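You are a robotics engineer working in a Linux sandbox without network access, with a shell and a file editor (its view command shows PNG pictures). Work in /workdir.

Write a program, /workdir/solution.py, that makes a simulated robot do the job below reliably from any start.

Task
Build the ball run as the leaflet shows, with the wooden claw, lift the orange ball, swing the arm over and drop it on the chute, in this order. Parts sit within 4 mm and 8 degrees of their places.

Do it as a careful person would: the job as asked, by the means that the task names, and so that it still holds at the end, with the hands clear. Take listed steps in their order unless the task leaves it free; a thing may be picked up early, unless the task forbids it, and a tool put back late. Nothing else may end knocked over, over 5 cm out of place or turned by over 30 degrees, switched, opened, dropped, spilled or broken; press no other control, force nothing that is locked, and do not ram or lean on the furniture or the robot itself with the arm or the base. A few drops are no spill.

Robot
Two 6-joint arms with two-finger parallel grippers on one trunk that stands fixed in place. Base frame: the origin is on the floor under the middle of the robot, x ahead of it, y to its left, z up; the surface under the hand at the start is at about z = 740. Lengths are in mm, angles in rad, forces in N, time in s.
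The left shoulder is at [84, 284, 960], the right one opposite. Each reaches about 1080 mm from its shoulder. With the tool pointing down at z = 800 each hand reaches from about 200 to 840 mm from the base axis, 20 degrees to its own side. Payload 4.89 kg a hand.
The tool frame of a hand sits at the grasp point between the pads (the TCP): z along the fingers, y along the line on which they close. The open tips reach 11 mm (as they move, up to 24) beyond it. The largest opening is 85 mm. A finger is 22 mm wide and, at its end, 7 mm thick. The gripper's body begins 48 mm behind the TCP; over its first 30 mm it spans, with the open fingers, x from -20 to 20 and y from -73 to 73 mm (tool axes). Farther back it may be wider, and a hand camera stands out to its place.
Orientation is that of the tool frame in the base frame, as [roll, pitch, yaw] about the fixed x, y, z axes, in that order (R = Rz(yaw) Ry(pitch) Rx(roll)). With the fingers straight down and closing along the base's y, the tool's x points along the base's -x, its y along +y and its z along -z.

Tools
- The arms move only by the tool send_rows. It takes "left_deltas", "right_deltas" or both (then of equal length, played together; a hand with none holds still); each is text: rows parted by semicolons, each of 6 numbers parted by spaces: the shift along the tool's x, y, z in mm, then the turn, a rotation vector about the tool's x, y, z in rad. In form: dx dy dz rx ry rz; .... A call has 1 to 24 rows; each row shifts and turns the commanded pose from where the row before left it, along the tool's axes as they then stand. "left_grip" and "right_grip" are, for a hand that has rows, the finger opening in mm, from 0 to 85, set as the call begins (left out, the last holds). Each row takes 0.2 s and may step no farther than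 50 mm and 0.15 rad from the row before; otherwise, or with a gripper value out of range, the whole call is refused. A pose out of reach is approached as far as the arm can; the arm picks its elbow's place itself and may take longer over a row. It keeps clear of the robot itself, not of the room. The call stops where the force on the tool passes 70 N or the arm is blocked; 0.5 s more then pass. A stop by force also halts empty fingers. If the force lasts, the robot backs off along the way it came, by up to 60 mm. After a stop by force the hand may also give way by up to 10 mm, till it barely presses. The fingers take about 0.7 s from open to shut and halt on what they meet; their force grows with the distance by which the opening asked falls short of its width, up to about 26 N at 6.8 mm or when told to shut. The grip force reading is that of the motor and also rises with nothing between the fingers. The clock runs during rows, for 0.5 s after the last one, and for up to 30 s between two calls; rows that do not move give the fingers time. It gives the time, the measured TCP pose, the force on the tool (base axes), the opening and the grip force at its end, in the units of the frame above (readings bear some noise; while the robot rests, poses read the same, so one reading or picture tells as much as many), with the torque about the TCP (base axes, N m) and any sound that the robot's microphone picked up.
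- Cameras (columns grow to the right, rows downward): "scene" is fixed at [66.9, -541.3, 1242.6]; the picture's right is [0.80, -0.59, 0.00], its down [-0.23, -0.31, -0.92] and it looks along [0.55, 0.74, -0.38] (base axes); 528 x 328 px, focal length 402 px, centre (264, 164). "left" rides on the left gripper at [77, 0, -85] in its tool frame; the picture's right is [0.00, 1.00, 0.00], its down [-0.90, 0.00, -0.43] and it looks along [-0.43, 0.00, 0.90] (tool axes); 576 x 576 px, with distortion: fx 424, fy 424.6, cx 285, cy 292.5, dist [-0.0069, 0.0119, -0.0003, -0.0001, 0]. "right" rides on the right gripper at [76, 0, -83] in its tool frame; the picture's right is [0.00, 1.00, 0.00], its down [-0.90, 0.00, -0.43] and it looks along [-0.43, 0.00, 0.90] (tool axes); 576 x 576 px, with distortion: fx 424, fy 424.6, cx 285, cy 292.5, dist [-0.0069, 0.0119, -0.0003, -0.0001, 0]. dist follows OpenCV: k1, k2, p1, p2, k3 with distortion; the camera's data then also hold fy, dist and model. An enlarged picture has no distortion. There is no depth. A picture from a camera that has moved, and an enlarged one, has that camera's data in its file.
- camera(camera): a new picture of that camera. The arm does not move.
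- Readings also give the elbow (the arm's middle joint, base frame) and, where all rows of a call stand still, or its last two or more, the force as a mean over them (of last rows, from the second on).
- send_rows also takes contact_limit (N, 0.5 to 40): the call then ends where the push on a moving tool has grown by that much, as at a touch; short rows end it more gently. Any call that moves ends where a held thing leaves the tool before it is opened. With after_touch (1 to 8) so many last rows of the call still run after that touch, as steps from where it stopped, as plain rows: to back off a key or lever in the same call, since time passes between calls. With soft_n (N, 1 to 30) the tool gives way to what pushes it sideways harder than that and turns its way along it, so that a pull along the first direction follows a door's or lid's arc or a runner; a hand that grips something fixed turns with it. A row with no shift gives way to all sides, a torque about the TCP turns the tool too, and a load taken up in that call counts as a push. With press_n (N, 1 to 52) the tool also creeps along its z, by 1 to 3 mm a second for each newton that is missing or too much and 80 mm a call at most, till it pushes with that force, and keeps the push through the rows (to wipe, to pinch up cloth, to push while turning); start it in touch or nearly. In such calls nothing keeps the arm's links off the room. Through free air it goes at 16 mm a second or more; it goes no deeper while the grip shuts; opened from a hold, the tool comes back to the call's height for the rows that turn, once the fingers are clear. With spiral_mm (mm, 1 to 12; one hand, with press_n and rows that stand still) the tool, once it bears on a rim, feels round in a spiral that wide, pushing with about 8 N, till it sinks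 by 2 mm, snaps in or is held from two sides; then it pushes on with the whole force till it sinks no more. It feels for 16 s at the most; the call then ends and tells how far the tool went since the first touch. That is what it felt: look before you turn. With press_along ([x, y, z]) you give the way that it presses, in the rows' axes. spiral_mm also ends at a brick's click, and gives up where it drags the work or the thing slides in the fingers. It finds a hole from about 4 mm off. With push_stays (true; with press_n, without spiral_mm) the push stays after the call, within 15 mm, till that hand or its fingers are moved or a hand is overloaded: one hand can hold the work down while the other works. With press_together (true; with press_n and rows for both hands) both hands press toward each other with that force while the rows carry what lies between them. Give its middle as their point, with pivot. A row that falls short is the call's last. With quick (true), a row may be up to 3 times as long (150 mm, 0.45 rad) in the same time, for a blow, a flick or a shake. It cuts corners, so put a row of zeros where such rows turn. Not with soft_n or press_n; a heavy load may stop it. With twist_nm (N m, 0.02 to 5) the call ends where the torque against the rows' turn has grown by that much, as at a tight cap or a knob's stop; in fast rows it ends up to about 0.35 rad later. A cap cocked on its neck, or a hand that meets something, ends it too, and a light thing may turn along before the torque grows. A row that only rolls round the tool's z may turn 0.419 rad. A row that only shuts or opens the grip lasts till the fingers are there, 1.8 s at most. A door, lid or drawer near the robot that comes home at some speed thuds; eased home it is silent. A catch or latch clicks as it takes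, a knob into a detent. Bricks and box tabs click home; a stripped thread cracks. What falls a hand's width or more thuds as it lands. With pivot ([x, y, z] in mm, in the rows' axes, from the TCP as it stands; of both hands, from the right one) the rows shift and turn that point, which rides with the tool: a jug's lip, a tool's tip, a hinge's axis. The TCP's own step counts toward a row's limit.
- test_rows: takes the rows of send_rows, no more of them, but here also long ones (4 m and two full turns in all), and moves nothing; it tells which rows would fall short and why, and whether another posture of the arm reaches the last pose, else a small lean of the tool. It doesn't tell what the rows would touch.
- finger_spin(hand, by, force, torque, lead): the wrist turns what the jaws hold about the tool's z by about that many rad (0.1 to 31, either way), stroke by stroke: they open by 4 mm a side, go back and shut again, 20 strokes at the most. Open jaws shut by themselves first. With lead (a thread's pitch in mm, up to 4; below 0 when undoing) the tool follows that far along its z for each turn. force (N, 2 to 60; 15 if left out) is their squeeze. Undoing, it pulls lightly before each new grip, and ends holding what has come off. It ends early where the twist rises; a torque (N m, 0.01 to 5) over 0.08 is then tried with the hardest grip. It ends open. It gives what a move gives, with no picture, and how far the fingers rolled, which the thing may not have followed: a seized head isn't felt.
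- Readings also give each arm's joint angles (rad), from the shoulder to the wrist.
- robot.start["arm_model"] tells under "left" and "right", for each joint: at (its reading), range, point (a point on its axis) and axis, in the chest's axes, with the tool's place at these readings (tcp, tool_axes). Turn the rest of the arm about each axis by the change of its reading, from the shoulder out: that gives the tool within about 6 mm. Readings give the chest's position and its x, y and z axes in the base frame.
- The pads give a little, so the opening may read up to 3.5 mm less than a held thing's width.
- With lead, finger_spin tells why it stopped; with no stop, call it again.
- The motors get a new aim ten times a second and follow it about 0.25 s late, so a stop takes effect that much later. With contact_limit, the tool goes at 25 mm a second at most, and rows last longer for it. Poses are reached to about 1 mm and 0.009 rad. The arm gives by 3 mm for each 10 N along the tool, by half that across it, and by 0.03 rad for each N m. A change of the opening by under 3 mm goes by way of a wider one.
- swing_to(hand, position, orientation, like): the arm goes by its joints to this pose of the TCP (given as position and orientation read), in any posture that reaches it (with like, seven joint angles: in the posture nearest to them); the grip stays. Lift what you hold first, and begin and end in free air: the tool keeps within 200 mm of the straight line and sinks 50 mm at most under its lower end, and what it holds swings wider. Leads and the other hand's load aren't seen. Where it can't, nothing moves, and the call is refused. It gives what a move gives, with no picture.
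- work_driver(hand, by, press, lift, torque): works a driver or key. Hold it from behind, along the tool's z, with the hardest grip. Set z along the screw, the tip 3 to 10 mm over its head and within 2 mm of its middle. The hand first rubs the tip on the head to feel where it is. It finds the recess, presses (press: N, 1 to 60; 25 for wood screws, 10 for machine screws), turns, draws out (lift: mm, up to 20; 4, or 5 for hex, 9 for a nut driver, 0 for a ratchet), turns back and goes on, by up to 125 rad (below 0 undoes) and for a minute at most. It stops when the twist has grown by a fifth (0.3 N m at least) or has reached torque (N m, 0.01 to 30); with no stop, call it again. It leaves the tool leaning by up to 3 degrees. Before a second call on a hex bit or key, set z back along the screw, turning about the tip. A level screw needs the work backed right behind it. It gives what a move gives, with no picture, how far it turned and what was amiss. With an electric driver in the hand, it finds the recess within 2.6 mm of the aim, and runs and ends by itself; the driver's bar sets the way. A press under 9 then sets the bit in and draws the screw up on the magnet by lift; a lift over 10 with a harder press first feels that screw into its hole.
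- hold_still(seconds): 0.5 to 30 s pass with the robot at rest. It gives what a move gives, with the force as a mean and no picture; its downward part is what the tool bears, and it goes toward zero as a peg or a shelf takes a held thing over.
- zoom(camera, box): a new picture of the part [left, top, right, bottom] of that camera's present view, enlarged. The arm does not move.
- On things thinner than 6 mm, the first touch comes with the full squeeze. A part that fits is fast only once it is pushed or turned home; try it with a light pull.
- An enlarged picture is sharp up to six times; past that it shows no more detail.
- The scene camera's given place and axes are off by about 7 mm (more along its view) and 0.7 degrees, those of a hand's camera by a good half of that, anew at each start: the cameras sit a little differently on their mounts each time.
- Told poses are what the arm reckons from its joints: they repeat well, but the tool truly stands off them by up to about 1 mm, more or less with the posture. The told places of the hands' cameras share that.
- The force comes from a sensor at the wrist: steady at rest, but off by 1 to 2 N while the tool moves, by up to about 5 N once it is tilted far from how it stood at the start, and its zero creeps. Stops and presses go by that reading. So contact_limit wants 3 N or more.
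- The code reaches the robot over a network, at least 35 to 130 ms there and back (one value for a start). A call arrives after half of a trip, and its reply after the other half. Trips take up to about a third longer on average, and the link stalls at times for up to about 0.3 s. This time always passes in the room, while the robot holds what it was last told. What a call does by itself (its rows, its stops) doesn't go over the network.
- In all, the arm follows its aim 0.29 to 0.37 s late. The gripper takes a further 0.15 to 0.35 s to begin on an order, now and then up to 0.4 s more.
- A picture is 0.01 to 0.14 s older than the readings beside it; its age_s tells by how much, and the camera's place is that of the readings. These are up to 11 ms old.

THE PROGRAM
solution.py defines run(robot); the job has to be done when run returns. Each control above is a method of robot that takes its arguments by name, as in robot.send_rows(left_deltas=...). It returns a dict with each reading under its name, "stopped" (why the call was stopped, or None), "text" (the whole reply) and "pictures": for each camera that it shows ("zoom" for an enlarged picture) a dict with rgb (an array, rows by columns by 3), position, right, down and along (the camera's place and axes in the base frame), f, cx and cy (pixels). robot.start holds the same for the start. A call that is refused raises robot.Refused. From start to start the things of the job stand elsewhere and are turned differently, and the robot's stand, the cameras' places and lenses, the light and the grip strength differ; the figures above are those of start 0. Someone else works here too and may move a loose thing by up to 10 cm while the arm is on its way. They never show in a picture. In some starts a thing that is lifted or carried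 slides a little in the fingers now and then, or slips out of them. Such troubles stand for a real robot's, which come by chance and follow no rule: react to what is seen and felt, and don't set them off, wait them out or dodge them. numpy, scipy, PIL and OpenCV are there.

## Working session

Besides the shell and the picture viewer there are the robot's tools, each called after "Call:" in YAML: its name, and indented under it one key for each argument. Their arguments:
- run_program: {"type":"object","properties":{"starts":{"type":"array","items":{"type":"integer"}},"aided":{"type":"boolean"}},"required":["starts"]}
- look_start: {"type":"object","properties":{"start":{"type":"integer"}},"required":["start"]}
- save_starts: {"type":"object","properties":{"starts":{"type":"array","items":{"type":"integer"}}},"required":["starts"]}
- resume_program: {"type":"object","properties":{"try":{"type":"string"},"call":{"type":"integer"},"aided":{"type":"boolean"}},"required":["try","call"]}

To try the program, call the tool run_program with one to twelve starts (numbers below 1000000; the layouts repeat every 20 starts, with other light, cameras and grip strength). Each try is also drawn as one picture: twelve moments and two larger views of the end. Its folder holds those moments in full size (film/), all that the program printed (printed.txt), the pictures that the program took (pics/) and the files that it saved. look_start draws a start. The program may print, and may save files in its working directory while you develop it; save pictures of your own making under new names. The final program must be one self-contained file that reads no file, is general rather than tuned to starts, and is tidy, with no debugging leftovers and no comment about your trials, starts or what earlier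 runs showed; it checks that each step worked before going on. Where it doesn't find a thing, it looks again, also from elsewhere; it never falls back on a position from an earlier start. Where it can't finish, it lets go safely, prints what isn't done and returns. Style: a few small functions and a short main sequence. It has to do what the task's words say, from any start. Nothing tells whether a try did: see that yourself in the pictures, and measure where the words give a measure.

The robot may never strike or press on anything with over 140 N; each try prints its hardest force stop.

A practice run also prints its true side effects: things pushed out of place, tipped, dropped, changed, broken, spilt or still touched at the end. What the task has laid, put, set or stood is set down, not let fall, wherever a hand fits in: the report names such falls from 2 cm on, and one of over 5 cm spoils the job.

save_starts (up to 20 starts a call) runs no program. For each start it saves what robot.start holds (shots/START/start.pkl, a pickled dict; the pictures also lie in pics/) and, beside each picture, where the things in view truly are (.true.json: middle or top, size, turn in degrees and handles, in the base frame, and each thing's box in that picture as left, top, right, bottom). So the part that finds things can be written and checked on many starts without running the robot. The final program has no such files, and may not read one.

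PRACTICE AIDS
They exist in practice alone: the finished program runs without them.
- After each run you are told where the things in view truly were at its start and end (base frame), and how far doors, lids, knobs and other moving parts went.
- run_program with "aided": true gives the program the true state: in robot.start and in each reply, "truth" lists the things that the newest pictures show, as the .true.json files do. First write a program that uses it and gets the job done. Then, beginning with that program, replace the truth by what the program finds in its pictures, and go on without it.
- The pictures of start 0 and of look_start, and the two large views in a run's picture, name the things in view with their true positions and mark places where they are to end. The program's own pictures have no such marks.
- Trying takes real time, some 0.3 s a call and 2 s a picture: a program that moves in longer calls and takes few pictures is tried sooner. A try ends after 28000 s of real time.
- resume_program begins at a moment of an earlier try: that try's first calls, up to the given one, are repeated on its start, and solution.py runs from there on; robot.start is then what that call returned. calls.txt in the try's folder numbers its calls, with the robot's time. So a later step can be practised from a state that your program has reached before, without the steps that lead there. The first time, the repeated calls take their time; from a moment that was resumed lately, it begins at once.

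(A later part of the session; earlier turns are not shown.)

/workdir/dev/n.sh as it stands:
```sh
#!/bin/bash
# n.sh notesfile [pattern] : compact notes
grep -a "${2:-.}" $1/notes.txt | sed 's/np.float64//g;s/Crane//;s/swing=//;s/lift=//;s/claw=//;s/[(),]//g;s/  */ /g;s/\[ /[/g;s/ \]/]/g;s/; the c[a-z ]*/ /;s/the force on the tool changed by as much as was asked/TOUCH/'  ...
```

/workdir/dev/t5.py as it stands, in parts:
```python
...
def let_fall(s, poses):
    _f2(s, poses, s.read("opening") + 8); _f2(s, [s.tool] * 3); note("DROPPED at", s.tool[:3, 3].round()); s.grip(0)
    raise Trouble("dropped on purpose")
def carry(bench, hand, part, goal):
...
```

Call:
run_program:
  starts: [52,21,44,43,45,49,53,56]
  aided: true

```text
start 52: the program ran to its end; ended at 1828 s after 1090 calls; force stops 0; side effects: none; picture: runs/015_start52/film.png
truly, at the start (base frame, mm): tall trestle middle [530.0, -255.0, 802.0], turned 0.0 degrees; middle trestle middle [530.0, -310.0, 797.0], turned 0.0 degrees; short trestle middle [530.0, -200.0, 793.0], turned 0.0 degrees; long card chute middle [539.0, -89.0, 773.0], turned -125.0 degrees; cloth tape roll middle [492.0, 393.0, 775.0], turned -157.0 degrees; green backstop middle [530.0, -365.0, 803.0], turned 0.0 degrees; wooden claw middle [548.0, 149.0, 910.0], turned to 0.0 degrees (shut 0.0, open 22.0); orange ball middle [515.0, 180.0, 804.0], turned 90.0 degrees; claw finger middle [533.0, 198.0, 910.0], turned to 0.0 degrees (shut 0.0, open 22.0); arm boom middle [645.0, 180.0, 905.0], turned to 34.8 degrees (shut 0.0, open 35.0); arm turret middle [685.0, 180.0, 796.0], turned to 0.0 degrees (shut 0.0, open 90.0); course plate middle [685.0, -110.0, 761.0], turned -90.0 degrees; purple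 t-shirt middle [868.0, -350.0, 1085.0], its own corners (two of the hem, then the upper outer ends) [[919.0, -361.0, 1052.0], [913.0, -324.0, 1051.0], [841.0, -291.0, 1051.0], [874.0, -462.0, 1057.0]], the middle of its top edge [819.0, -363.0, 1051.0], 17% lying open; arm deck middle [610.0, -20.0, 765.0], turned -90.0 degrees
truly, at the end (base frame, mm): tall trestle middle [596.0, -254.0, 791.0], turned 1.0 degrees; middle trestle middle [685.0, -59.0, 798.0], turned 0.0 degrees; short trestle middle [685.0, -125.0, 793.0], turned 0.0 degrees; long card chute middle [685.0, 6.0, 806.0], turned -90.0 degrees; cloth tape roll middle [686.0, -196.0, 787.0], turned -133.0 degrees; green backstop middle [597.0, -365.0, 782.0], turned 1.0 degrees; wooden claw middle [719.0, 46.0, 897.0], turned to 20.7 degrees (shut 0.0, open 22.0); orange ball middle [679.0, 83.0, 780.0], turned 131.0 degrees; claw finger middle [655.0, 28.0, 898.0], turned to 20.7 degrees (shut 0.0, open 22.0); arm boom middle [684.0, 136.0, 903.0], turned to 31.0 degrees (shut 0.0, open 35.0); arm deck middle [610.0, -20.0, 765.0], turned -90.0 degrees; purple t-shirt middle [868.0, -350.0, 1085.0], its own corners (two of the hem, then the upper outer ends) [[919.0, -361.0, 1052.0], [913.0, -324.0, 1051.0], [841.0, -291.0, 1051.0], [874.0, -462.0, 1057.0]], the middle of its top edge [819.0, -363.0, 1051.0], 17% lying open; arm turret middle [685.0, 180.0, 796.0], turned to 89.3 degrees (shut 0.0, open 90.0); course plate middle [685.0, -110.0, 761.0], turned -90.0 degrees; ball run leaflet middle [885.0, -20.0, 873.0], turned -90.0 degrees
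truly, parts that move: wooden claw turns from 0 (shut) to 22 (open) degrees: 0 at the start, 0 to 20.7 on the way, 20.7 at the end; claw finger turns from 0 (shut) to 22 (open) degrees: 0 at the start, 0 to 20.7 on the way, 20.7 at the end; arm boom turns from 0 (shut) to 35 (open) degrees: 34.8 at the start, 0.6 to 34.8 on the way, 31 at the end; arm turret turns from 0 (shut) to 90 (open) degrees: 0 at the start, 0 to 89.7 on the way, 89.3 at the end
the ball is not in the tape roll at the run's end

start 21: the program ran to its end; ended at 1119 s after 620 calls; force stops 0; side effects: none; picture: runs/015_start21/film.png
truly, at the start (base frame, mm): tall trestle middle [680.0, -355.0, 802.0], turned 0.0 degrees; middle trestle middle [680.0, -410.0, 797.0], turned 0.0 degrees; short trestle middle [680.0, -300.0, 793.0], turned 0.0 degrees; long card chute middle [680.0, -173.0, 773.0], turned 87.0 degrees; cloth tape roll middle [565.0, 15.0, 772.0], turned -163.0 degrees; green backstop middle [680.0, -465.0, 803.0], turned 0.0 degrees; wooden claw middle [698.0, 50.0, 910.0], turned to 0.0 degrees (shut 0.0, open 22.0); orange ball middle [665.0, 80.0, 804.0], turned 90.0 degrees; claw finger middle [683.0, 98.0, 910.0], turned to 0.0 degrees (shut 0.0, open 22.0); arm boom middle [795.0, 80.0, 905.0], turned to 34.8 degrees (shut 0.0, open 35.0)
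truly, at the end (base frame, mm): tall trestle middle [835.0, -84.0, 803.0], turned 0.0 degrees; middle trestle middle [835.0, -154.0, 798.0], turned 0.0 degrees; short trestle middle [835.0, -224.0, 793.0], turned -1.0 degrees; long card chute middle [836.0, -162.0, 838.0], turned -90.0 degrees; cloth tape roll middle [565.0, 15.0, 772.0], turned -163.0 degrees; green backstop middle [834.0, -359.0, 804.0], turned 0.0 degrees; wooden claw middle [869.0, -55.0, 895.0], turned to 20.4 degrees (shut 0.0, open 22.0); orange ball middle [827.0, -338.0, 780.0], turned 154.0 degrees; claw finger middle [806.0, -73.0, 895.0], turned to 20.4 degrees (shut 0.0, open 22.0); arm boom middle [835.0, 35.0, 902.0], turned to 29.9 degrees (shut 0.0, open 35.0); arm deck middle [761.0, -120.0, 765.0], turned -90.0 degrees; purple t-shirt middle [1018.0, -450.0, 1085.0], its own corners (two of the hem, then the upper outer ends) [[1069.0, -461.0, 1052.0], [1063.0, -424.0, 1051.0], [991.0, -391.0, 1051.0], [1024.0, -561.0, 1057.0]], the middle of its top edge [970.0, -463.0, 1051.0], 17% lying open; arm turret middle [836.0, 80.0, 796.0], turned to 89.4 degrees (shut 0.0, open 90.0); course plate middle [835.0, -209.0, 761.0], turned -90.0 degrees; ball run leaflet middle [1035.0, -120.0, 873.0], turned -90.0 degrees
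truly, parts that move: wooden claw turns from 0 (shut) to 22 (open) degrees: 0 at the start, 0 to 20.8 on the way, 20.4 at the end; claw finger turns from 0 (shut) to 22 (open) degrees: 0 at the start, 0 to 20.8 on the way, 20.4 at the end; arm boom turns from 0 (shut) to 35 (open) degrees: 34.8 at the start, 1.3 to 35 on the way, 29.9 at the end; arm turret turns from 0 (shut) to 90 (open) degrees: 0 at the start, 0 to 90 on the way, 89.4 at the end

start 44: the program ran to its end; ended at 2092 s after 1138 calls; force stops 0; side effects: none; picture: runs/015_start44/film.png
truly, at the start (base frame, mm): tall trestle middle [580.0, -255.0, 802.0], turned 0.0 degrees; middle trestle middle [580.0, -310.0, 797.0], turned 0.0 degrees; short trestle middle [580.0, -200.0, 793.0], turned 0.0 degrees; long card chute middle [571.0, 45.0, 772.0], turned -84.0 degrees; cloth tape roll middle [482.0, 297.0, 774.0], turned -73.0 degrees; green backstop middle [580.0, -365.0, 803.0], turned 0.0 degrees; wooden claw middle [598.0, 149.0, 910.0], turned to 0.0 degrees (shut 0.0, open 22.0); orange ball middle [565.0, 180.0, 804.0], turned 90.0 degrees; claw finger middle [583.0, 198.0, 910.0], turned to 0.0 degrees (shut 0.0, open 22.0); arm boom middle [695.0, 180.0, 905.0], turned to 34.8 degrees (shut 0.0, open 35.0); purple t-shirt middle [918.0, -350.0, 1085.0], its own corners (two of the hem, then the upper outer ends) [[969.0, -361.0, 1052.0], [963.0, -324.0, 1051.0], [891.0, -291.0, 1051.0], [924.0, -462.0, 1057.0]], the middle of its top edge [869.0, -363.0, 1051.0], 17% lying open; arm turret middle [735.0, 180.0, 796.0], turned to 0.0 degrees (shut 0.0, open 90.0); course plate middle [735.0, -110.0, 761.0], turned -90.0 degrees; arm deck middle [660.0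, -20.0, 765.0], turned -90.0 degrees
truly, at the end (base frame, mm): tall trestle middle [735.0, 16.0, 803.0], turned -180.0 degrees; middle trestle middle [417.0, -65.0, 743.0], turned -151.0 degrees; short trestle middle [477.0, -260.0, 752.0], turned -69.0 degrees; long card chute middle [735.0, -62.0, 836.0], turned -90.0 degrees; cloth tape roll middle [736.0, -194.0, 787.0], turned -94.0 degrees; green backstop middle [735.0, -255.0, 804.0], turned 0.0 degrees; wooden claw middle [597.0, 145.0, 829.0], turned to 21.7 degrees (shut 0.0, open 22.0); orange ball middle [565.0, 180.0, 804.0], turned 90.0 degrees; arm boom middle [674.0, 180.0, 876.0], turned to 2.8 degrees (shut 0.0, open 35.0); claw finger middle [580.0, 208.0, 820.0], turned to 21.7 degrees (shut 0.0, open 22.0); orange t-shirt middle [912.0, 401.0, 1085.0], its own corners (two of the hem, then the upper outer ends) [[885.0, 443.0, 1051.0], [922.0, 404.0, 1051.0], [888.0, 292.0, 1051.0], [878.0, 370.0, 1051.0]], the middle of its top edge [897.0, 379.0, 1120.0], 16% lying open; arm turret middle [735.0, 180.0, 796.0], turned to -0.0 degrees (shut 0.0, open 90.0); arm deck middle [660.0, -20.0, 765.0], turned -90.0 degrees; course plate middle [735.0, -110.0, 761.0], turned -90.0 degrees
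truly, parts that move: wooden claw turns from 0 (shut) to 22 (open) degrees: 0 at the start, 0 to 21.7 on the way, 21.7 at the end; claw finger turns from 0 (shut) to 22 (open) degrees: 0 at the start, 0 to 21.7 on the way, 21.7 at the end; arm boom turns from 0 (shut) to 35 (open) degrees: 34.8 at the start, 1.9 to 34.8 on the way, 2.8 at the end; arm turret turns from 0 (shut) to 90 (open) degrees: 0 at the start, 0 to 0 on the way, -0 at the end
the crane's lift would not go to 0 degrees

start 43: the program ran to its end; ended at 2191 s after 1202 calls; force stops 1, the hardest at 70 N; side effects: none; picture: runs/015_start43/film.png
truly, at the start (base frame, mm): tall trestle middle [580.0, -205.0, 802.0], turned 0.0 degrees; middle trestle middle [580.0, -260.0, 797.0], turned 0.0 degrees; short trestle middle [580.0, -150.0, 793.0], turned 0.0 degrees; long card chute middle [596.0, 66.0, 771.0], turned 89.0 degrees; cloth tape roll middle [551.0, 442.0, 776.0], turned -85.0 degrees; green backstop middle [580.0, -315.0, 803.0], turned 0.0 degrees; wooden claw middle [598.0, 199.0, 910.0], turned to 0.0 degrees (shut 0.0, open 22.0); orange ball middle [565.0, 230.0, 804.0], turned 90.0 degrees; claw finger middle [583.0, 248.0, 910.0], turned to 0.0 degrees (shut 0.0, open 22.0); arm boom middle [695.0, 230.0, 905.0], turned to 34.8 degrees (shut 0.0, open 35.0); orange t-shirt middle [912.0, 451.0, 1085.0], its own corners (two of the hem, then the upper outer ends) [[885.0, 493.0, 1051.0], [922.0, 454.0, 1051.0], [888.0, 342.0, 1051.0], [878.0, 420.0, 1051.0]], the middle of its top edge [897.0, 429.0, 1120.0], 16% lying open; arm turret middle [735.0, 230.0, 796.0], turned to 0.0 degrees (shut 0.0, open 90.0); purple t-shirt middle [918.0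, -300.0, 1085.0], its own corners (two of the hem, then the upper outer ends) [[969.0, -311.0, 1052.0], [963.0, -274.0, 1051.0], [891.0, -241.0, 1051.0], [924.0, -412.0, 1057.0]], the middle of its top edge [869.0, -313.0, 1051.0], 17% lying open; course plate middle [735.0, -60.0, 761.0], turned -90.0 degrees; arm deck middle [660.0, 30.0, 765.0], turned -90.0 degrees
truly, at the end (base frame, mm): tall trestle middle [735.0, 66.0, 803.0], turned 0.0 degrees; short trestle middle [335.0, -127.0, 743.0], turned 84.0 degrees; long card chute middle [734.0, -12.0, 836.0], turned -90.0 degrees; cloth tape roll middle [736.0, -145.0, 787.0], turned -176.0 degrees; green backstop middle [737.0, -205.0, 804.0], turned 1.0 degrees; wooden claw middle [771.0, 98.0, 899.0], turned to 21.1 degrees (shut 0.0, open 22.0); orange ball middle [723.0, -162.0, 784.0], turned 139.0 degrees; claw finger middle [707.0, 80.0, 900.0], turned to 21.1 degrees (shut 0.0, open 22.0); arm boom middle [736.0, 188.0, 903.0], turned to 31.8 degrees (shut 0.0, open 35.0); arm deck middle [661.0, 31.0, 765.0], turned -90.0 degrees; purple t-shirt middle [918.0, -300.0, 1085.0], its own corners (two of the hem, then the upper outer ends) [[969.0, -311.0, 1052.0], [963.0, -274.0, 1051.0], [891.0, -241.0, 1051.0], [924.0, -412.0, 1057.0]], the middle of its top edge [869.0, -313.0, 1051.0], 17% lying open; arm turret middle [736.0, 231.0, 796.0], turned to 89.7 degrees (shut 0.0, open 90.0); course plate middle [736.0, -59.0, 761.0], turned -90.0 degrees; ball run leaflet middle [936.0, 36.0, 873.0], turned -89.0 degrees
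truly, parts that move: wooden claw turns from 0 (shut) to 22 (open) degrees: 0 at the start, 0 to 21.7 on the way, 21.1 at the end; claw finger turns from 0 (shut) to 22 (open) degrees: 0 at the start, 0 to 21.7 on the way, 21.1 at the end; arm boom turns from 0 (shut) to 35 (open) degrees: 34.8 at the start, 0.1 to 34.8 on the way, 31.8 at the end; arm turret turns from 0 (shut) to 90 (open) degrees: 0 at the start, 0 to 89.9 on the way, 89.7 at the end

start 45: the program crashed; ended at 2045 s after 1111 calls; force stops 0; side effects: none; picture: runs/015_start45/film.png
truly, at the start (base frame, mm): tall trestle middle [580.0, -255.0, 802.0], turned 0.0 degrees; middle trestle middle [580.0, -310.0, 797.0], turned 0.0 degrees; short trestle middle [580.0, -200.0, 793.0], turned 0.0 degrees; long card chute middle [537.0, -72.0, 771.0], turned -3.0 degrees; cloth tape roll middle [545.0, 390.0, 776.0], turned -172.0 degrees; green backstop middle [580.0, -365.0, 803.0], turned 0.0 degrees; wooden claw middle [598.0, 149.0, 910.0], turned to 0.0 degrees (shut 0.0, open 22.0); orange ball middle [565.0, 180.0, 804.0], turned 90.0 degrees; claw finger middle [583.0, 198.0, 910.0], turned to 0.0 degrees (shut 0.0, open 22.0); purple t-shirt middle [918.0, -350.0, 1085.0], its own corners (two of the hem, then the upper outer ends) [[969.0, -361.0, 1052.0], [963.0, -324.0, 1051.0], [891.0, -291.0, 1051.0], [924.0, -461.0, 1057.0]], the middle of its top edge [870.0, -363.0, 1051.0], 17% lying open; arm boom middle [695.0, 180.0, 905.0], turned to 34.8 degrees (shut 0.0, open 35.0); arm turret middle [735.0, 180.0, 796.0], turned to 0.0 degrees (shut 0.0, open 90.0); course plate middle [735.0, -110.0, 761.0], turned -90.0 degrees
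truly, at the end (base frame, mm): tall trestle middle [736.0, 15.0, 803.0], turned 0.0 degrees; middle trestle middle [593.0, -255.0, 786.0], turned 0.0 degrees; short trestle middle [736.0, -126.0, 793.0], turned 0.0 degrees; long card chute middle [735.0, -66.0, 843.0], turned 89.0 degrees; cloth tape roll middle [735.0, -196.0, 787.0], turned -176.0 degrees; green backstop middle [736.0, -256.0, 804.0], turned 1.0 degrees; wooden claw middle [595.0, 149.0, 899.0], turned to 2.3 degrees (shut 0.0, open 22.0); orange ball middle [565.0, 180.0, 804.0], turned 90.0 degrees; claw finger middle [579.0, 199.0, 898.0], turned to 2.3 degrees (shut 0.0, open 22.0); arm boom middle [691.0, 180.0, 902.0], turned to 30.5 degrees (shut 0.0, open 35.0); arm deck middle [660.0, -20.0, 765.0], turned -90.0 degrees; course plate middle [736.0, -110.0, 761.0], turned -90.0 degrees; arm turret middle [735.0, 180.0, 796.0], turned to 0.0 degrees (shut 0.0, open 90.0); ball run leaflet middle [935.0, -20.0, 873.0], turned -90.0 degrees; orange t-shirt middle [912.0, 401.0, 1085.0], its own corners (two of the hem, then the upper outer ends) [[885.0, 443.0, 1051.0], [922.0, 404.0, 1051.0], [888.0, 292.0, 1051.0], [878.0, 370.0, 1051.0]], the middle of its top edge [897.0, 379.0, 1120.0], 16% lying open
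truly, parts that move: wooden claw turns from 0 (shut) to 22 (open) degrees: 0 at the start, 0 to 2.3 on the way, 2.3 at the end; claw finger turns from 0 (shut) to 22 (open) degrees: 0 at the start, 0 to 2.3 on the way, 2.3 at the end; arm boom turns from 0 (shut) to 35 (open) degrees: 34.8 at the start, 30.5 to 34.8 on the way, 30.5 at the end; arm turret turns from 0 (shut) to 90 (open) degrees: 0 at the start, 0 to 0 on the way, 0 at the end
Traceback (most recent call last):
  File "solution.py", line 1037, in run
    try: fit(bench, part); note("FITTED", part.name, true(part.name))
         ~~~^^^^^^^^^^^^^
  File "solution.py", line 872, in fit
    shift(bench, part, plan(bench, part, failures))
    ~~~~~^^^^^^^^^^^^^^^^^^^^^^^^^^^^^^^^^^^^^^^^^^
  File "solution.py", line 847, in shift
    bench.travel(hand, backed(origin, 130), grasp.opening)
    ~~~~~~~~~~~~^^^^^^^^^^^^^^^^^^^^^^^^^^^^^^^^^^^^^^^^^^
  File "solution.py", line 631, in travel
    hand.go(stop, grip, 30 if load else 45)
    ~~~~~~~^^^^^^^^^^^^^^^^^^^^^^^^^^^^^^^^
  File "solution.py", line 490, in go
    self.follow(line(self.tool, goal, step), grip)
    ~~~~~~~~~~~^^^^^^^^^^^^^^^^^^^^^^^^^^^^^^^^^^^
  File "solution.py", line 1017, in follow2
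    return _f2(s, poses, grip, **o)
  File "solution.py", line 999, in follow
    try: return _follow(s, poses, grip, **o)
                ~~~~~~~^^^^^^^^^^^^^^^^^^^^^
  File "solution.py", line 482, in follow
    self.reply.update(self.robot.send_rows(**self.rows(poses[first:first + 24]), **fingers, **options))
                      ~~~~~~~~~~~~~~~~~~~~^^^^^^^^^^^^^^^^^^^^^^^^^^^^^^^^^^^^^^^^^^^^^^^^^^^^^^^^^^^^
Refused: row 1 steps farther than a row can; nothing moved

start 49: the program ran to its end; ended at 1205 s after 657 calls; force stops 0; side effects: none; picture: runs/015_start49/film.png
truly, at the start (base frame, mm): tall trestle middle [580.0, -255.0, 802.0], turned 0.0 degrees; middle trestle middle [580.0, -310.0, 797.0], turned 0.0 degrees; short trestle middle [580.0, -200.0, 793.0], turned 0.0 degrees; long card chute middle [491.0, -72.0, 765.0], turned -64.0 degrees; cloth tape roll middle [594.0, 358.0, 778.0], turned -121.0 degrees; green backstop middle [580.0, -365.0, 803.0], turned 0.0 degrees; wooden claw middle [598.0, 149.0, 910.0], turned to 0.0 degrees (shut 0.0, open 22.0); orange ball middle [565.0, 180.0, 804.0], turned 90.0 degrees; claw finger middle [583.0, 198.0, 910.0], turned to 0.0 degrees (shut 0.0, open 22.0); arm boom middle [695.0, 180.0, 905.0], turned to 34.8 degrees (shut 0.0, open 35.0); purple t-shirt middle [918.0, -350.0, 1085.0], its own corners (two of the hem, then the upper outer ends) [[969.0, -361.0, 1052.0], [963.0, -324.0, 1051.0], [891.0, -291.0, 1051.0], [924.0, -462.0, 1057.0]], the middle of its top edge [869.0, -363.0, 1051.0], 17% lying open; arm turret middle [735.0, 180.0, 796.0], turned to 0.0 degrees (shut 0.0, open 90.0); course plate middle [735.0, -110.0, 761.0], turned -90.0 degrees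; arm deck middle [660.0, -20.0, 765.0], turned -90.0 degrees
truly, at the end (base frame, mm): tall trestle middle [737.0, 15.0, 803.0], turned 0.0 degrees; middle trestle middle [737.0, -55.0, 798.0], turned 0.0 degrees; short trestle middle [737.0, -125.0, 793.0], turned 1.0 degrees; long card chute middle [737.0, -63.0, 837.0], turned -90.0 degrees; cloth tape roll middle [594.0, 358.0, 778.0], turned -121.0 degrees; green backstop middle [629.0, -305.0, 767.0], turned 0.0 degrees; wooden claw middle [591.0, 149.0, 825.0], turned to 0.0 degrees (shut 0.0, open 22.0); orange ball middle [565.0, 180.0, 807.0], turned 91.0 degrees; arm boom middle [674.0, 181.0, 875.0], turned to 1.3 degrees (shut 0.0, open 35.0); claw finger middle [578.0, 198.0, 816.0], turned to 0.0 degrees (shut 0.0, open 22.0); orange t-shirt middle [912.0, 401.0, 1085.0], its own corners (two of the hem, then the upper outer ends) [[885.0, 443.0, 1051.0], [922.0, 404.0, 1051.0], [888.0, 292.0, 1051.0], [878.0, 370.0, 1051.0]], the middle of its top edge [897.0, 379.0, 1120.0], 16% lying open; arm turret middle [736.0, 181.0, 796.0], turned to 0.0 degrees (shut 0.0, open 90.0); arm deck middle [662.0, -20.0, 765.0], turned -90.0 degrees; course plate middle [738.0, -110.0, 761.0], turned -90.0 degrees
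truly, parts that move: wooden claw turns from 0 (shut) to 22 (open) degrees: 0 at the start, 0 to 18.2 on the way, 0 at the end; claw finger turns from 0 (shut) to 22 (open) degrees: 0 at the start, 0 to 18.2 on the way, 0 at the end; arm boom turns from 0 (shut) to 35 (open) degrees: 34.8 at the start, 0.4 to 34.8 on the way, 1.3 at the end; arm turret turns from 0 (shut) to 90 (open) degrees: 0 at the start, 0 to 0.1 on the way, 0 at the end
the crane is not to be made out

start 53: the program ran to its end; ended at 1133 s after 671 calls; force stops 0; side effects: none; picture: runs/015_start53/film.png
truly, at the start (base frame, mm): tall trestle middle [530.0, -305.0, 802.0], turned 0.0 degrees; middle trestle middle [530.0, -360.0, 797.0], turned 0.0 degrees; short trestle middle [530.0, -250.0, 793.0], turned 0.0 degrees; long card chute middle [436.0, 152.0, 762.0], turned -87.0 degrees; cloth tape roll middle [565.0, 341.0, 776.0], turned -147.0 degrees; green backstop middle [530.0, -415.0, 803.0], turned 0.0 degrees; wooden claw middle [548.0, 99.0, 910.0], turned to 0.0 degrees (shut 0.0, open 22.0); orange ball middle [515.0, 130.0, 804.0], turned 90.0 degrees; claw finger middle [533.0, 148.0, 910.0], turned to 0.0 degrees (shut 0.0, open 22.0); arm boom middle [645.0, 130.0, 905.0], turned to 34.8 degrees (shut 0.0, open 35.0); purple t-shirt middle [868.0, -400.0, 1085.0], its own corners (two of the hem, then the upper outer ends) [[919.0, -411.0, 1052.0], [913.0, -374.0, 1051.0], [841.0, -341.0, 1051.0], [874.0, -511.0, 1057.0]], the middle of its top edge [820.0, -413.0, 1051.0], 17% lying open; arm turret middle [685.0, 130.0, 796.0], turned to 0.0 degrees (shut 0.0, open 90.0); course plate middle [685.0, -160.0, 761.0], turned -90.0 degrees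; arm deck middle [610.0, -70.0, 765.0], turned -90.0 degrees; orange t-shirt middle [862.0, 351.0, 1085.0], its own corners (two of the hem, then the upper outer ends) [[835.0, 393.0, 1051.0], [872.0, 354.0, 1051.0], [838.0, 242.0, 1051.0], [828.0, 320.0, 1051.0]], the middle of its top edge [847.0, 329.0, 1120.0], 16% lying open
truly, at the end (base frame, mm): tall trestle middle [685.0, -34.0, 803.0], turned 0.0 degrees; middle trestle middle [684.0, -104.0, 798.0], turned 0.0 degrees; short trestle middle [685.0, -174.0, 793.0], turned 180.0 degrees; long card chute middle [685.0, -113.0, 837.0], turned -90.0 degrees; cloth tape roll middle [685.0, -245.0, 787.0], turned 89.0 degrees; green backstop middle [684.0, -305.0, 804.0], turned 0.0 degrees; wooden claw middle [720.0, -3.0, 899.0], turned to 21.1 degrees (shut 0.0, open 22.0); orange ball middle [664.0, -249.0, 784.0], turned 83.0 degrees; claw finger middle [656.0, -22.0, 899.0], turned to 21.1 degrees (shut 0.0, open 22.0); arm boom middle [685.0, 87.0, 903.0], turned to 31.7 degrees (shut 0.0, open 35.0); arm deck middle [610.0, -70.0, 765.0], turned -90.0 degrees; purple t-shirt middle [868.0, -400.0, 1085.0], its own corners (two of the hem, then the upper outer ends) [[919.0, -411.0, 1052.0], [913.0, -374.0, 1051.0], [841.0, -341.0, 1051.0], [874.0, -511.0, 1057.0]], the middle of its top edge [820.0, -413.0, 1051.0], 17% lying open; arm turret middle [685.0, 130.0, 796.0], turned to 89.8 degrees (shut 0.0, open 90.0); course plate middle [685.0, -159.0, 761.0], turned -90.0 degrees; ball run leaflet middle [884.0, -47.0, 873.0], turned -90.0 degrees
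truly, parts that move: wooden claw turns from 0 (shut) to 22 (open) degrees: 0 at the start, 0 to 21.1 on the way, 21.1 at the end; claw finger turns from 0 (shut) to 22 (open) degrees: 0 at the start, 0 to 21.1 on the way, 21.1 at the end; arm boom turns from 0 (shut) to 35 (open) degrees: 34.8 at the start, 0.4 to 34.8 on the way, 31.7 at the end; arm turret turns from 0 (shut) to 90 (open) degrees: 0 at the start, 0 to 90 on the way, 89.8 at the end

start 56: the program crashed; ended at 251 s after 145 calls; force stops 0; side effects: none; picture: runs/015_start56/film.png
truly, at the start (base frame, mm): tall trestle middle [580.0, -255.0, 802.0], turned 0.0 degrees; middle trestle middle [580.0, -310.0, 797.0], turned 0.0 degrees; short trestle middle [580.0, -200.0, 793.0], turned 0.0 degrees; long card chute middle [481.0, -84.0, 763.0], turned 101.0 degrees; cloth tape roll middle [478.0, 249.0, 774.0], turned -3.0 degrees; green backstop middle [580.0, -365.0, 803.0], turned 0.0 degrees; wooden claw middle [598.0, 149.0, 910.0], turned to 0.0 degrees (shut 0.0, open 22.0); orange ball middle [565.0, 180.0, 804.0], turned 90.0 degrees; claw finger middle [583.0, 198.0, 910.0], turned to 0.0 degrees (shut 0.0, open 22.0); arm boom middle [695.0, 180.0, 905.0], turned to 34.8 degrees (shut 0.0, open 35.0); arm turret middle [735.0, 180.0, 796.0], turned to 0.0 degrees (shut 0.0, open 90.0); arm deck middle [660.0, -20.0, 765.0], turned -90.0 degrees; purple t-shirt middle [918.0, -350.0, 1085.0], its own corners (two of the hem, then the upper outer ends) [[969.0, -361.0, 1052.0], [963.0, -324.0, 1051.0], [891.0, -291.0, 1051.0], [924.0, -462.0, 1057.0]], the middle of its top edge [869.0, -363.0, 1051.0], 17% lying open; orange t-shirt middle [912.0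, 401.0, 1085.0], its own corners (two of the hem, then the upper outer ends) [[885.0, 443.0, 1051.0], [922.0, 404.0, 1051.0], [888.0, 292.0, 1051.0], [878.0, 370.0, 1051.0]], the middle of its top edge [897.0, 379.0, 1120.0], 16% lying open
truly, at the end (base frame, mm): tall trestle middle [425.0, 53.0, 788.0], turned -150.0 degrees; middle trestle middle [580.0, -310.0, 797.0], turned 0.0 degrees; short trestle middle [580.0, -200.0, 793.0], turned 0.0 degrees; long card chute middle [481.0, -84.0, 763.0], turned 101.0 degrees; cloth tape roll middle [478.0, 249.0, 774.0], turned -3.0 degrees; green backstop middle [580.0, -365.0, 803.0], turned 0.0 degrees; wooden claw middle [598.0, 149.0, 910.0], turned to 0.1 degrees (shut 0.0, open 22.0); orange ball middle [565.0, 180.0, 804.0], turned 90.0 degrees; claw finger middle [583.0, 198.0, 910.0], turned to 0.1 degrees (shut 0.0, open 22.0); arm deck middle [660.0, -20.0, 765.0], turned -90.0 degrees; arm boom middle [695.0, 180.0, 905.0], turned to 34.7 degrees (shut 0.0, open 35.0); arm turret middle [735.0, 180.0, 796.0], turned to 0.0 degrees (shut 0.0, open 90.0); course plate middle [735.0, -110.0, 761.0], turned -90.0 degrees
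truly, parts that move: wooden claw turns from 0 (shut) to 22 (open) degrees: 0 at the start, 0 to 0.1 on the way, 0.1 at the end; claw finger turns from 0 (shut) to 22 (open) degrees: 0 at the start, 0 to 0.1 on the way, 0.1 at the end; arm boom turns from 0 (shut) to 35 (open) degrees: 34.8 at the start, 34.7 to 34.8 on the way, 34.7 at the end; arm turret turns from 0 (shut) to 90 (open) degrees: 0 at the start, 0 to 0 on the way, 0 at the end
Traceback (most recent call last):
  File "solution.py", line 1037, in run
    try: fit(bench, part); note("FITTED", part.name, true(part.name))
         ~~~^^^^^^^^^^^^^
  File "solution.py", line 867, in fit
    locate(bench, part)
    ~~~~~~^^^^^^^^^^^^^
  File "solution.py", line 701, in locate
    if last is not None and inspect(bench, part, last):
                            ~~~~~~~^^^^^^^^^^^^^^^^^^^
  File "solution.py", line 683, in inspect
    views += bench.watch(guess[:3, 3], part.span, swing)
             ~~~~~~~~~~~^^^^^^^^^^^^^^^^^^^^^^^^^^^^^^^^
  File "solution.py", line 640, in watch
    self.face(hand, at, swing)
    ~~~~~~~~~^^^^^^^^^^^^^^^^^
  File "solution.py", line 635, in face
    self.travel(hand, hand.vantage(at, swing), 85)
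    ~~~~~~~~~~~^^^^^^^^^^^^^^^^^^^^^^^^^^^^^^^^^^^
  File "solution.py", line 631, in travel
    hand.go(stop, grip, 30 if load else 45)
    ~~~~~~~^^^^^^^^^^^^^^^^^^^^^^^^^^^^^^^^
  File "solution.py", line 490, in go
    self.follow(line(self.tool, goal, step), grip)
    ~~~~~~~~~~~^^^^^^^^^^^^^^^^^^^^^^^^^^^^^^^^^^^
  File "solution.py", line 1017, in follow2
    return _f2(s, poses, grip, **o)
  File "solution.py", line 999, in follow
    try: return _follow(s, poses, grip, **o)
                ~~~~~~~^^^^^^^^^^^^^^^^^^^^^
  File "solution.py", line 482, in follow
    self.reply.update(self.robot.send_rows(**self.rows(poses[first:first + 24]), **fingers, **options))
                      ~~~~~~~~~~~~~~~~~~~~^^^^^^^^^^^^^^^^^^^^^^^^^^^^^^^^^^^^^^^^^^^^^^^^^^^^^^^^^^^^
Refused: row 1 steps farther than a row can; nothing moved
```

```bash
cd /workdir; for s in 52 21 44 43 45 49 53 56; do echo "== $s"; dev/n.sh runs/015_start$s "TROUBLE\|FITTED\|FAILED" 200 | sed 's/TROUBLE //;s/the //g;s/TRUE //;s/dropped on purpose/DROP/;s/; commanded.*one//;s/\(FITTED [a-z]*\).*/\1/;s/would not go.*//' | awk '{k=$2 $3 $4 $5; if (k==p) c++; else {if (c) printf "x%d", c+1; printf " | %s", $0; c=0}; p=k} END {print ""}'; done
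```

```text
== 52
 | 150 DROP [-88 -434 37] y1 t79 | 176 no grasp fits tall trestle [-88 -434 37] y1 t79x13 | 252 FAILED tall trestle  | 288 DROP [-154 -490 43] y0 t0 | 358 FITTED middle | 393 DROP [-134 -380 40] y1 t27 | 427 no grasp fits short trestle [-134 -380 40] y1 t27x5 | 613 FITTED short | 703 DROP [-327 -79 10] y-173 t0 | 777 FITTED tape | 812 right hand has no clear way [-88 -545 28] y-164 t90 | 835 no grasp fits backstop [-88 -545 28] y-164 t90x13 | 912 FAILED backstop  | 951 DROP [-138 -271 19] y-124 t18 | 1605 FAILED chute 
== 21
 | 126 DROP [-135 -410 33] y86 t79 | 308 FITTED tall | 352 DROP [-51 -234 52] y0 t0 | 414 FITTED middle | 463 DROP [-79 -340 8] y6 t91 | 594 FAILED right hand has no clear way [0 -304 39] y0 t0x2 | 652 DROP [11 -495 8] y0 t96 | 722 FAILED right hand fell short [-1 -435 50] y0 t0 | 802 DROP [-191 -318 26] y85 t7 | 857 right hand stopped in row 24 right hand: held thing left tool [-103 -307 25] y-20 t3 | 939 FITTED chute
== 44
 | 150 DROP [-125 -459 33] y-83 t63 | 383 FITTED tall | 425 DROP [-87 -412 16] y26 t83 | 484 right hand has no clear way [-89 -410 16] y25 t83 | 515 right hand stopped in row 3 right hand: held thing left tool [-74 -404 10] y32 t94 | 532 right hand fell short [-74 -404 10] y32 t94x2 | 656 right hand has no clear way [-311 -243 -11] y-150 t90x8 | 946 FAILED middle trestle  | 987 DROP [-258 -440 -2] y-69 t101 | 1018 no grasp fits short trestle [-258 -440 -2] y-69 t101 | 1063 fingers missed short trestle [-258 -440 -2] y-69 t101 | 1077 no grasp fits short trestle [-258 -440 -2] y-69 t101 | 1126 fingers missed short trestle [-258 -440 -2] y-69 t101x4 | 1302 no grasp fits short trestle [-258 -440 -2] y-69 t101 | 1354 fingers missed short trestle [-258 -440 -2] y-69 t101 | 1384 no grasp fits short trestle [-258 -440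 -2] y-69 t101 | 1492 fingers missed short trestle [-258 -440 -2] y-69 t101x3 | 1580 FAILED short trestle  | 1666 DROP [-342 -81 10] y-74 t0 | 1735 FITTED tape | 1771 DROP [-78 -438 8] y-1 t90 | 1862 FITTED backstop | 1899 DROP [-167 -138 18] y-84 t1 | 1972 FITTED chute
== 43
 | 155 DROP [-129 -435 49] y0 t27 | 285 FITTED tall | 327 DROP [-101 -402 16] y48 t83 | 374 right hand stopped in row 1 right hand: force on tool passed its limit at 70 N readings are from after stop [-104 -408 16] y52 t82 | 403 fingers missed middle trestle [-114 -416 16] y48 t78 | 462 FAILED right hand has no clear way [0 -235 44] y0 t0 | 511 DROP [-157 -378 40] y0 t27 | 1309 right hand fell short [-400 -357 -11] y84 t90x2 | 1329 FAILED short trestle  | 1422 DROP [-310 -238 10] y-118 t0 | 1472 right hand stopped in row 14 right hand: held thing left tool [-136 -351 34] y-132 t12 | 1632 FITTED tape | 1670 DROP [-105 -470 13] y3 t89 | 1714 backstop has been moved [-85 -520 3] y1 t90x2 | 1777 fingers missed backstop [-77 -520 3] y2 t90 | 1891 FITTED backstop | 1932 DROP [-124 -263 17] y68 t11 | 2011 FITTED chute
== 45
 | 165 DROP [-155 -463 55] y0 t38 | 278 right hand stopped in row 12 right hand: held thing left tool [-197 -182 16] y-163 t76 | 407 FITTED tall | 450 DROP [-120 -428 42] y29 t65 | 527 fingers missed middle trestle [-120 -428 42] y29 t65 | 557 no grasp fits middle trestle [-120 -428 42] y29 t65x12 | 767 FAILED middle trestle  | 811 DROP [0 -306 39] y1 t0 | 816 FITTED short | 904 DROP [-268 -213 18] y143 t10 | 1031 FITTED tape | 1067 DROP [-59 -442 11] y21 t92 | 1108 fingers met something on their way to backstop [-59 -442 11] y21 t92x2 | 1168 fingers missed backstop [-65 -445 10] y20 t90 | 1257 FITTED backstop | 1308 left hand stopped in row 1 right hand: held thing left tool [-186 -330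 8] y8 t0 | 1452 right hand stopped in row 3 right hand: held thing left tool [0 -246 89] y89 t16 | 1576 chute has been moved [0 -246 89] y89 t16
== 49
 | 152 DROP [-91 -318 8] y21 t92 | 186 right hand fell short [-91 -318 8] y21 t92x3 | 342 FITTED tall | 386 DROP [-134 -234 32] y-1 t87 | 443 right hand has no clear way [-133 -234 32] y-1 t87 | 563 FITTED middle | 600 DROP [-98 -307 7] y-16 t85 | 650 fingers missed short trestle [-86 -315 3] y-1 t90 | 743 right hand has no clear way [-320 -38 -11] y120 t90x2 | 853 FAILED right hand has no clear way [3 -305 39] y1 t0x2 | 907 DROP [-107 -485 13] y0 t90 | 929 no grasp fits backstop [-107 -485 13] y0 t90x13 | 1002 FAILED backstop  | 1047 DROP [-154 -254 21] y-69 t6 | 1126 FITTED chute
== 53
 | 194 DROP [-104 -408 30] y55 t55 | 322 FITTED tall | 359 DROP [-148 -490 43] y0 t0 | 426 FITTED middle | 461 DROP [-103 -333 7] y-62 t85 | 579 FITTED short | 677 DROP [-259 -377 19] y128 t12 | 745 FITTED tape | 782 DROP [-2 -426 57] y4 t14 | 821 FITTED backstop | 861 DROP [-314 18 -1] y-84 t3 | 907 right hand stopped in row 2 right hand: held thing left tool [-319 15 -1] y-84 t3 | 959 FITTED chute
== 56
 | 173 DROP [-106 -189 9] y44 t89
```

```bash
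cd /workdir && t(){ dev/n.sh runs/015_start$1 . 140 | awk -v a=$2 -v b=$3 '$1>=a && $1<=b' | sed 's/ trestle//'; echo; }; t 21 500 594; t 21 660 722; t 49 165 300; t 56 190 260
```

```text
507 . right [-78.7 -355.2 22.2] 78.0 TOUCH 
510 grip 62.4 TRUE [-78 -339 9] y6 t90
524 glance 73 0.36 [-314.8 -239.7 13.9 -90.5 -1.3 91.9] was [-309.7 -239.4 15.3 -90.2 0.2 90.2] TRUE [-315 -239 14] y90 t92
529 . right [-287.9 -240.3 7.6] 61.6 TOUCH 
529 touch [0.02 -0.28 0.22] TRUE [-310 -239 -10] y90 t90
541 inspect short 75 0.4 [-309.9 -240.9 -11.5 -90.1 -0.3 90.7] TRUE [-310 -240 -11] y90 t90
541 plan 15.01 right 78 [-322. -241. 7. -0. -21. -0.] -> [-0. -323. 51. -90. 70. 0.]
555 . right [-320.7 -240.6 2.] 78.4 TOUCH 
557 grip 66.8 TRUE [-309 -240 -11] y90 t90
582 glance 79 0.5 [0.5 -306.8 67.2 179.4 0.2 -0.7] was [-0. -305.1 66. 180. -0.2 0.] TRUE [1 -306 67] y-1 t1
590 . right [-0.9 -320.8 50.8] 66.8 TOUCH 
590 touch [-0.42 0.39 -0.04] TRUE [0 -304 39] y0 t0
594 FAILED the right hand has no clear way TRUE [0 -304 39] y0 t0

661 search backstop 87 [1. -437. 20.] 0.44 [11.7 -495. 7.3 0.1 0.1 95.5]
674 inspect backstop 89 0.54 [11.8 -494.6 7.4 -0.4 0. 95.4] TRUE [11 -495 8] y0 t96
674 plan 19.94 right 70 [12. -496. 27. 90. -50. 0.] -> [0. -416. 50. 90. 45. 0.]
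690 grip 56.0 TRUE [11 -494 8] y0 t95
703 glance 93 0.08 [0.3 -436.6 75.2 0.1 -1.6 0.2] was [0.4 -435.7 76.4 0. 0.2 0.] TRUE [-1 -438 76] y0 t1
711 . right [-0.1 -421.3 53.3] 56.0 TOUCH 
711 touch [0.5 0.06 8.83] TRUE [-1 -438 58] y0 t1
717 . right [-0.9 -418.1 44.7] 56.0 it sank and bears again or is held from two sides {'the right tool went since the first touch': [-0.6 3.
717 spiral [-0.23 3.25 0.23] TRUE [-1 -435 50] y0 t1
722 FAILED the right hand fell short TRUE [-1 -435 50] y0 t0

175 inspect tall 29 0.4 [-91.4 -318.1 8.3 -158.7 6.5 92.] TRUE [-91 -318 8] y21 t92
175 plan 22.92 right 78 [-94. -318. 27. -73. -34. 8.] -> [-304. -49. 35. -30. 58. 0.]
186 TROUBLE the right hand fell short TRUE [-91 -318 8] y21 t92
195 inspect tall 31 0.4 [-91.3 -318.1 8.3 -158.6 6.5 91.9] TRUE [-91 -318 8] y21 t92
195 plan 24.08 right 78 [-94. -318. 27. 107. 34. -8.] -> [-339. -40. 35. -0. -58. 0.]
206 TROUBLE the right hand fell short TRUE [-91 -318 8] y21 t92
214 inspect tall 33 0.39 [-91.3 -318.1 8.2 -158.3 6.9 91.8] TRUE [-91 -318 8] y21 t92
214 plan 26.94 right 78 [-89. -330. 27. -73. -34. 8.] -> [-304. -49. 23. -30. 58. 0.]
224 TROUBLE the right hand fell short TRUE [-91 -318 8] y21 t92
233 inspect tall 35 0.41 [-91.2 -318. 8.3 -158.5 6.3 92.1] TRUE [-91 -318 8] y21 t92
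233 plan 27.01 right 78 [-98. -307. 26. -71. -22. 7.] -> [-362. -160. 47. 0. 70. 0.]
251 . right [-96.2 -308.3 22.] 78.3 TOUCH 
254 grip 66.1 TRUE [-91 -319 8] y21 t93
278 glance 39 0.37 [-380.8 -158.8 59.8 -88.8 -0.1 0.7] was [-380.3 -159.3 61. -90. -0. 0.4] TRUE [-381 -159 59] y91 t1
287 . right [-361.1 -160.1 48.4] 66.1 TOUCH 
287 touch [-0.38 0.4 0.2] TRUE [-380 -159 34] y90 t0

194 inspect tall 33 0.42 [-106.4 -189.1 9. -136.2 -10.3 89.1] TRUE [-106 -189 9] y44 t89
194 plan 25.85 right 78 [-104. -187. 27. -43. -19. -11.] -> [-319. -114. 35. 120. 70. 0.]
211 . right [-103.4 -188.8 23.6] 78.0 TOUCH 
213 grip 64.4 TRUE [-106 -189 9] y44 t89
239 glance 37 0.18 [-307.5 -132. 60.7 29.5 0.6 0.2] was [-310. -130.2 61.5 30.1 0.1 -0.1] TRUE [-308 -129 63] y-150 t0
244 . right [-321.5 -111.1 33.2] 64.4 TOUCH 
244 touch [0.47 0.47 -2.48] TRUE [-310 -127 35] y-150 t0
```

```bash
cd /workdir && t(){ dev/n.sh runs/015_start$1 "$4" 130 | awk -v a=$2 -v b=$3 '$1>=a && $1<=b' | sed 's/ trestle//'; echo; }; t 43 340 420 .;  t 43 520 900 "plan\|grip\|touch\|glance\|inspect"; sed -n '140,146p' runs/015_start56/calls.txt | cut -c1-250
```

```text
353 inspect middle 53 0.37 [-99.5 -403.1 15.5 -132.5 -6.3 82.7] TRUE [-101 -402 16] y48 t83
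353 plan 18.05 right 78 [-96. -403. 34. -40. -24. -7.] -> [-0. -254. 44. -90. 58. 0.]
366 . right [-97. -401.3 37.9] 78.5 TOUCH 
369 . right [-98.3 -399.5 45.7] 2.9 the force on the tool passed its limit at 70 N the readings 
374 TROUBLE the right hand stopped in row 1 right hand: the force on the tool passed its limit at 70 N the readings are from after
381 inspect middle 57 0.31 [-103.5 -408.7 16.1 -128.3 -6.1 82.2] TRUE [-104 -408 16] y52 t82
381 plan 20.55 right 78 [-100. -409. 34. -36. -24. -7.] -> [-0. -254. 44. -90. 58. 0.]
394 . right [-100.9 -407.5 37.8] 78.5 TOUCH 
398 grip 0.5 TRUE [-104 -408 16] y53 t82
403 TROUBLE the fingers missed the middle TRUE [-114 -416 16] y48 t78
410 inspect middle 61 0.28 [-113.6 -416.7 15.9 -132. -11.4 77.] TRUE [-114 -416 16] y48 t78
410 plan 19.22 right 72 [-108. -417. 34. -38. -19. -12.] -> [-0. -254. 44. -90. 58. 0.]

538 inspect short 75 0.29 [-0.3 -233.2 48.8 -179.6 -0.2 -0.4] TRUE [-157 -378 40] y0 t27
538 plan 6.44 right 20 [-3. -233. 73. 0. -22. 0.] -> [-3. -305. 63. -0. -22. 0.]
552 grip 6.0 TRUE [-157 -378 40] y0 t27
559 glance 79 0.21 [0. -303.5 66. -179.6 0.2 -0.1] was [0.2 -304.2 65.3 -180. 0.1 0.1] TRUE [-157 -378 40] y0 t27
566 touch [0.14 -0.49 12.77] TRUE [-157 -378 40] y0 t27
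572 . right [-2.4 -303.5 62.9] 6.0 it sank and bears again or is held from two sides {'the right tool went since the first touch':
582 inspect short 81 0.29 [1.7 -303.6 48.8 -179.7 -0.2 -0.2] TRUE [-157 -378 40] y0 t27
582 plan 6.44 right 20 [-1. -304. 72. 0. -22. 0.] -> [-3. -305. 63. -0. -22. 0.]
596 grip 6.0 TRUE [-157 -378 40] y0 t27
601 glance 85 0.2 [-0.4 -303.4 58.6 -179.8 1. 1.1] was [0.7 -304.7 70.5 179.8 0.8 -0.1] TRUE [-157 -378 40] y0 t27
608 touch [-0.19 -0.13 13.46] TRUE [-157 -378 40] y0 t27
613 . right [-1.8 -304.7 78.8] 6.0 it sank and bears again or is held from two sides {'the right tool went since the first touch':
617 glance 87 0.24 [0.1 -303.2 62.8 179.9 0.3 0.2] was [-0.2 -303.2 62. -180. 0.2 -0.1] TRUE [-157 -378 40] y0 t27
624 touch [0.16 -0.01 14.28] TRUE [-157 -378 40] y0 t27
642 . right [0.2 -306.8 82.4] 6.5 {'the right tool went since the first touch': [3.0 0.3 -4.9]}
646 glance 89 0.27 [-2.5 -306.1 64.9 -179.6 -10.4 -1.1] was [0.8 -306.3 61.9 -179.6 -0.4 0.3] TRUE [-157 -378 40] y0 t27
653 touch [0.64 0.41 14.12] TRUE [-157 -378 40] y0 t27
659 . right [-3.4 -303.8 76.] 6.0 it sank and bears again or is held from two sides {'the right tool went since the first touch': 
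668 inspect short 91 0.3 [0.9 -303.5 48.6 -179.8 -0.1 -0.1] TRUE [-157 -378 40] y0 t27
668 plan 8.03 right 20 [-2. -304. 72. 0. -36. 0.] -> [-3. -305. 63. -0. -36. 0.]
682 grip 6.0 TRUE [-157 -378 40] y0 t27
687 glance 95 0.21 [-0.7 -303.6 48.7 179.7 0.4 0.5] was [0.2 -303.9 68.3 -179.9 0.4 0.4] TRUE [-157 -378 40] y0 t27
695 touch [-0.41 0.24 9.74] TRUE [-157 -378 40] y0 t27
701 . right [-3.1 -302.6 83.2] 6.0 it sank and bears again or is held from two sides {'the right tool went since the first touch':
710 inspect short 97 0.31 [-0.1 -302.7 48.8 -180. -0. -0.2] TRUE [-157 -378 40] y0 t27
710 plan 8.61 right 20 [-3. -303. 72. -0. -22. 0.] -> [-3. -305. 63. -0. -22. 0.]
724 grip 6.0 TRUE [-157 -378 40] y0 t27
729 glance 101 0.21 [-0.3 -303.1 66.5 -179.9 0. -0.1] was [0.3 -304.3 65.9 -180. -0. -0.2] TRUE [-157 -378 40] y0 t27
737 touch [-0.24 -0.92 2.1] TRUE [-157 -378 40] y0 t27
746 inspect short 103 0.28 [-1.5 -307.5 57.2 179.6 -0.2 -0.2] TRUE [-157 -378 40] y0 t27
746 plan 8.48 right 20 [-4. -308. 81. -0. -8. 0.] -> [-3. -305. 63. -0. -8. 0.]
761 grip 6.0 TRUE [-157 -378 40] y0 t27
766 glance 107 0.21 [-0.4 -302.5 54.5 -179.5 -0.2 1.1] was [0.4 -304.2 72.2 179.8 0.2 0.] TRUE [-157 -378 40] y0 t27
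774 touch [0.26 0.14 12.11] TRUE [-157 -378 40] y0 t27
786 . right [-2.4 -302.9 83.9] 6.0 it sank and bears again or is held from two sides {'the right tool went since the first touch':
796 inspect short 109 0.31 [0.1 -302.9 48.6 179.6 -0.1 -0.1] TRUE [-157 -378 40] y0 t27
796 plan 10.9 right 20 [-3. -303. 72. -0. -22. 0.] -> [-3. -305. 63. -0. -22. 0.]
810 grip 6.0 TRUE [-157 -378 40] y0 t27
815 glance 113 0.21 [-0.6 -304.1 66.2 -179.8 0.1 -0.1] was [-0.1 -304.9 65.2 -179.9 -0.2 -0.1] TRUE [-157 -378 40] y0 t27
822 touch [-0.92 -0.75 9.58] TRUE [-157 -378 40] y0 t27
840 . right [-4.2 -301.4 67.2] 6.0 {'the right tool went since the first touch': [-0.1 5.9 -3.9]}
843 glance 115 0.29 [-1.4 -299.4 62.5 -178.8 -8.7 0.8] was [-1.5 -299.1 60.3 -178.6 -1.4 0.3] TRUE [-157 -378 40] y0 t27
852 touch [-0.49 -0.23 9.64] TRUE [-157 -378 40] y0 t27
858 . right [-6.1 -302.7 59.6] 6.0 it sank and bears again or is held from two sides {'the right tool went since the first touch':
867 inspect short 117 0.3 [-0.5 -302.3 48.7 -179.7 -0.1 -0.2] TRUE [-157 -378 40] y0 t27
867 plan 12.09 right 20 [-3. -302. 72. 0. -36. 0.] -> [-3. -305. 63. -0. -36. 0.]
881 grip 6.0 TRUE [-157 -378 40] y0 t27
886 glance 121 0.21 [-0.8 -303.8 61.9 -179.3 -0.1 -0.4] was [-0.6 -304.4 65.3 -179.9 -0.1 -0.2] TRUE [-157 -378 40] y0 t27
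893 touch [-0.13 0.27 14.08] TRUE [-157 -378 40] y0 t27

140 241.1 s send_rows
141 244.4 s send_rows
142 246.3 s send_rows
143 248.2 s send_rows
144 250.8 s send_rows
```

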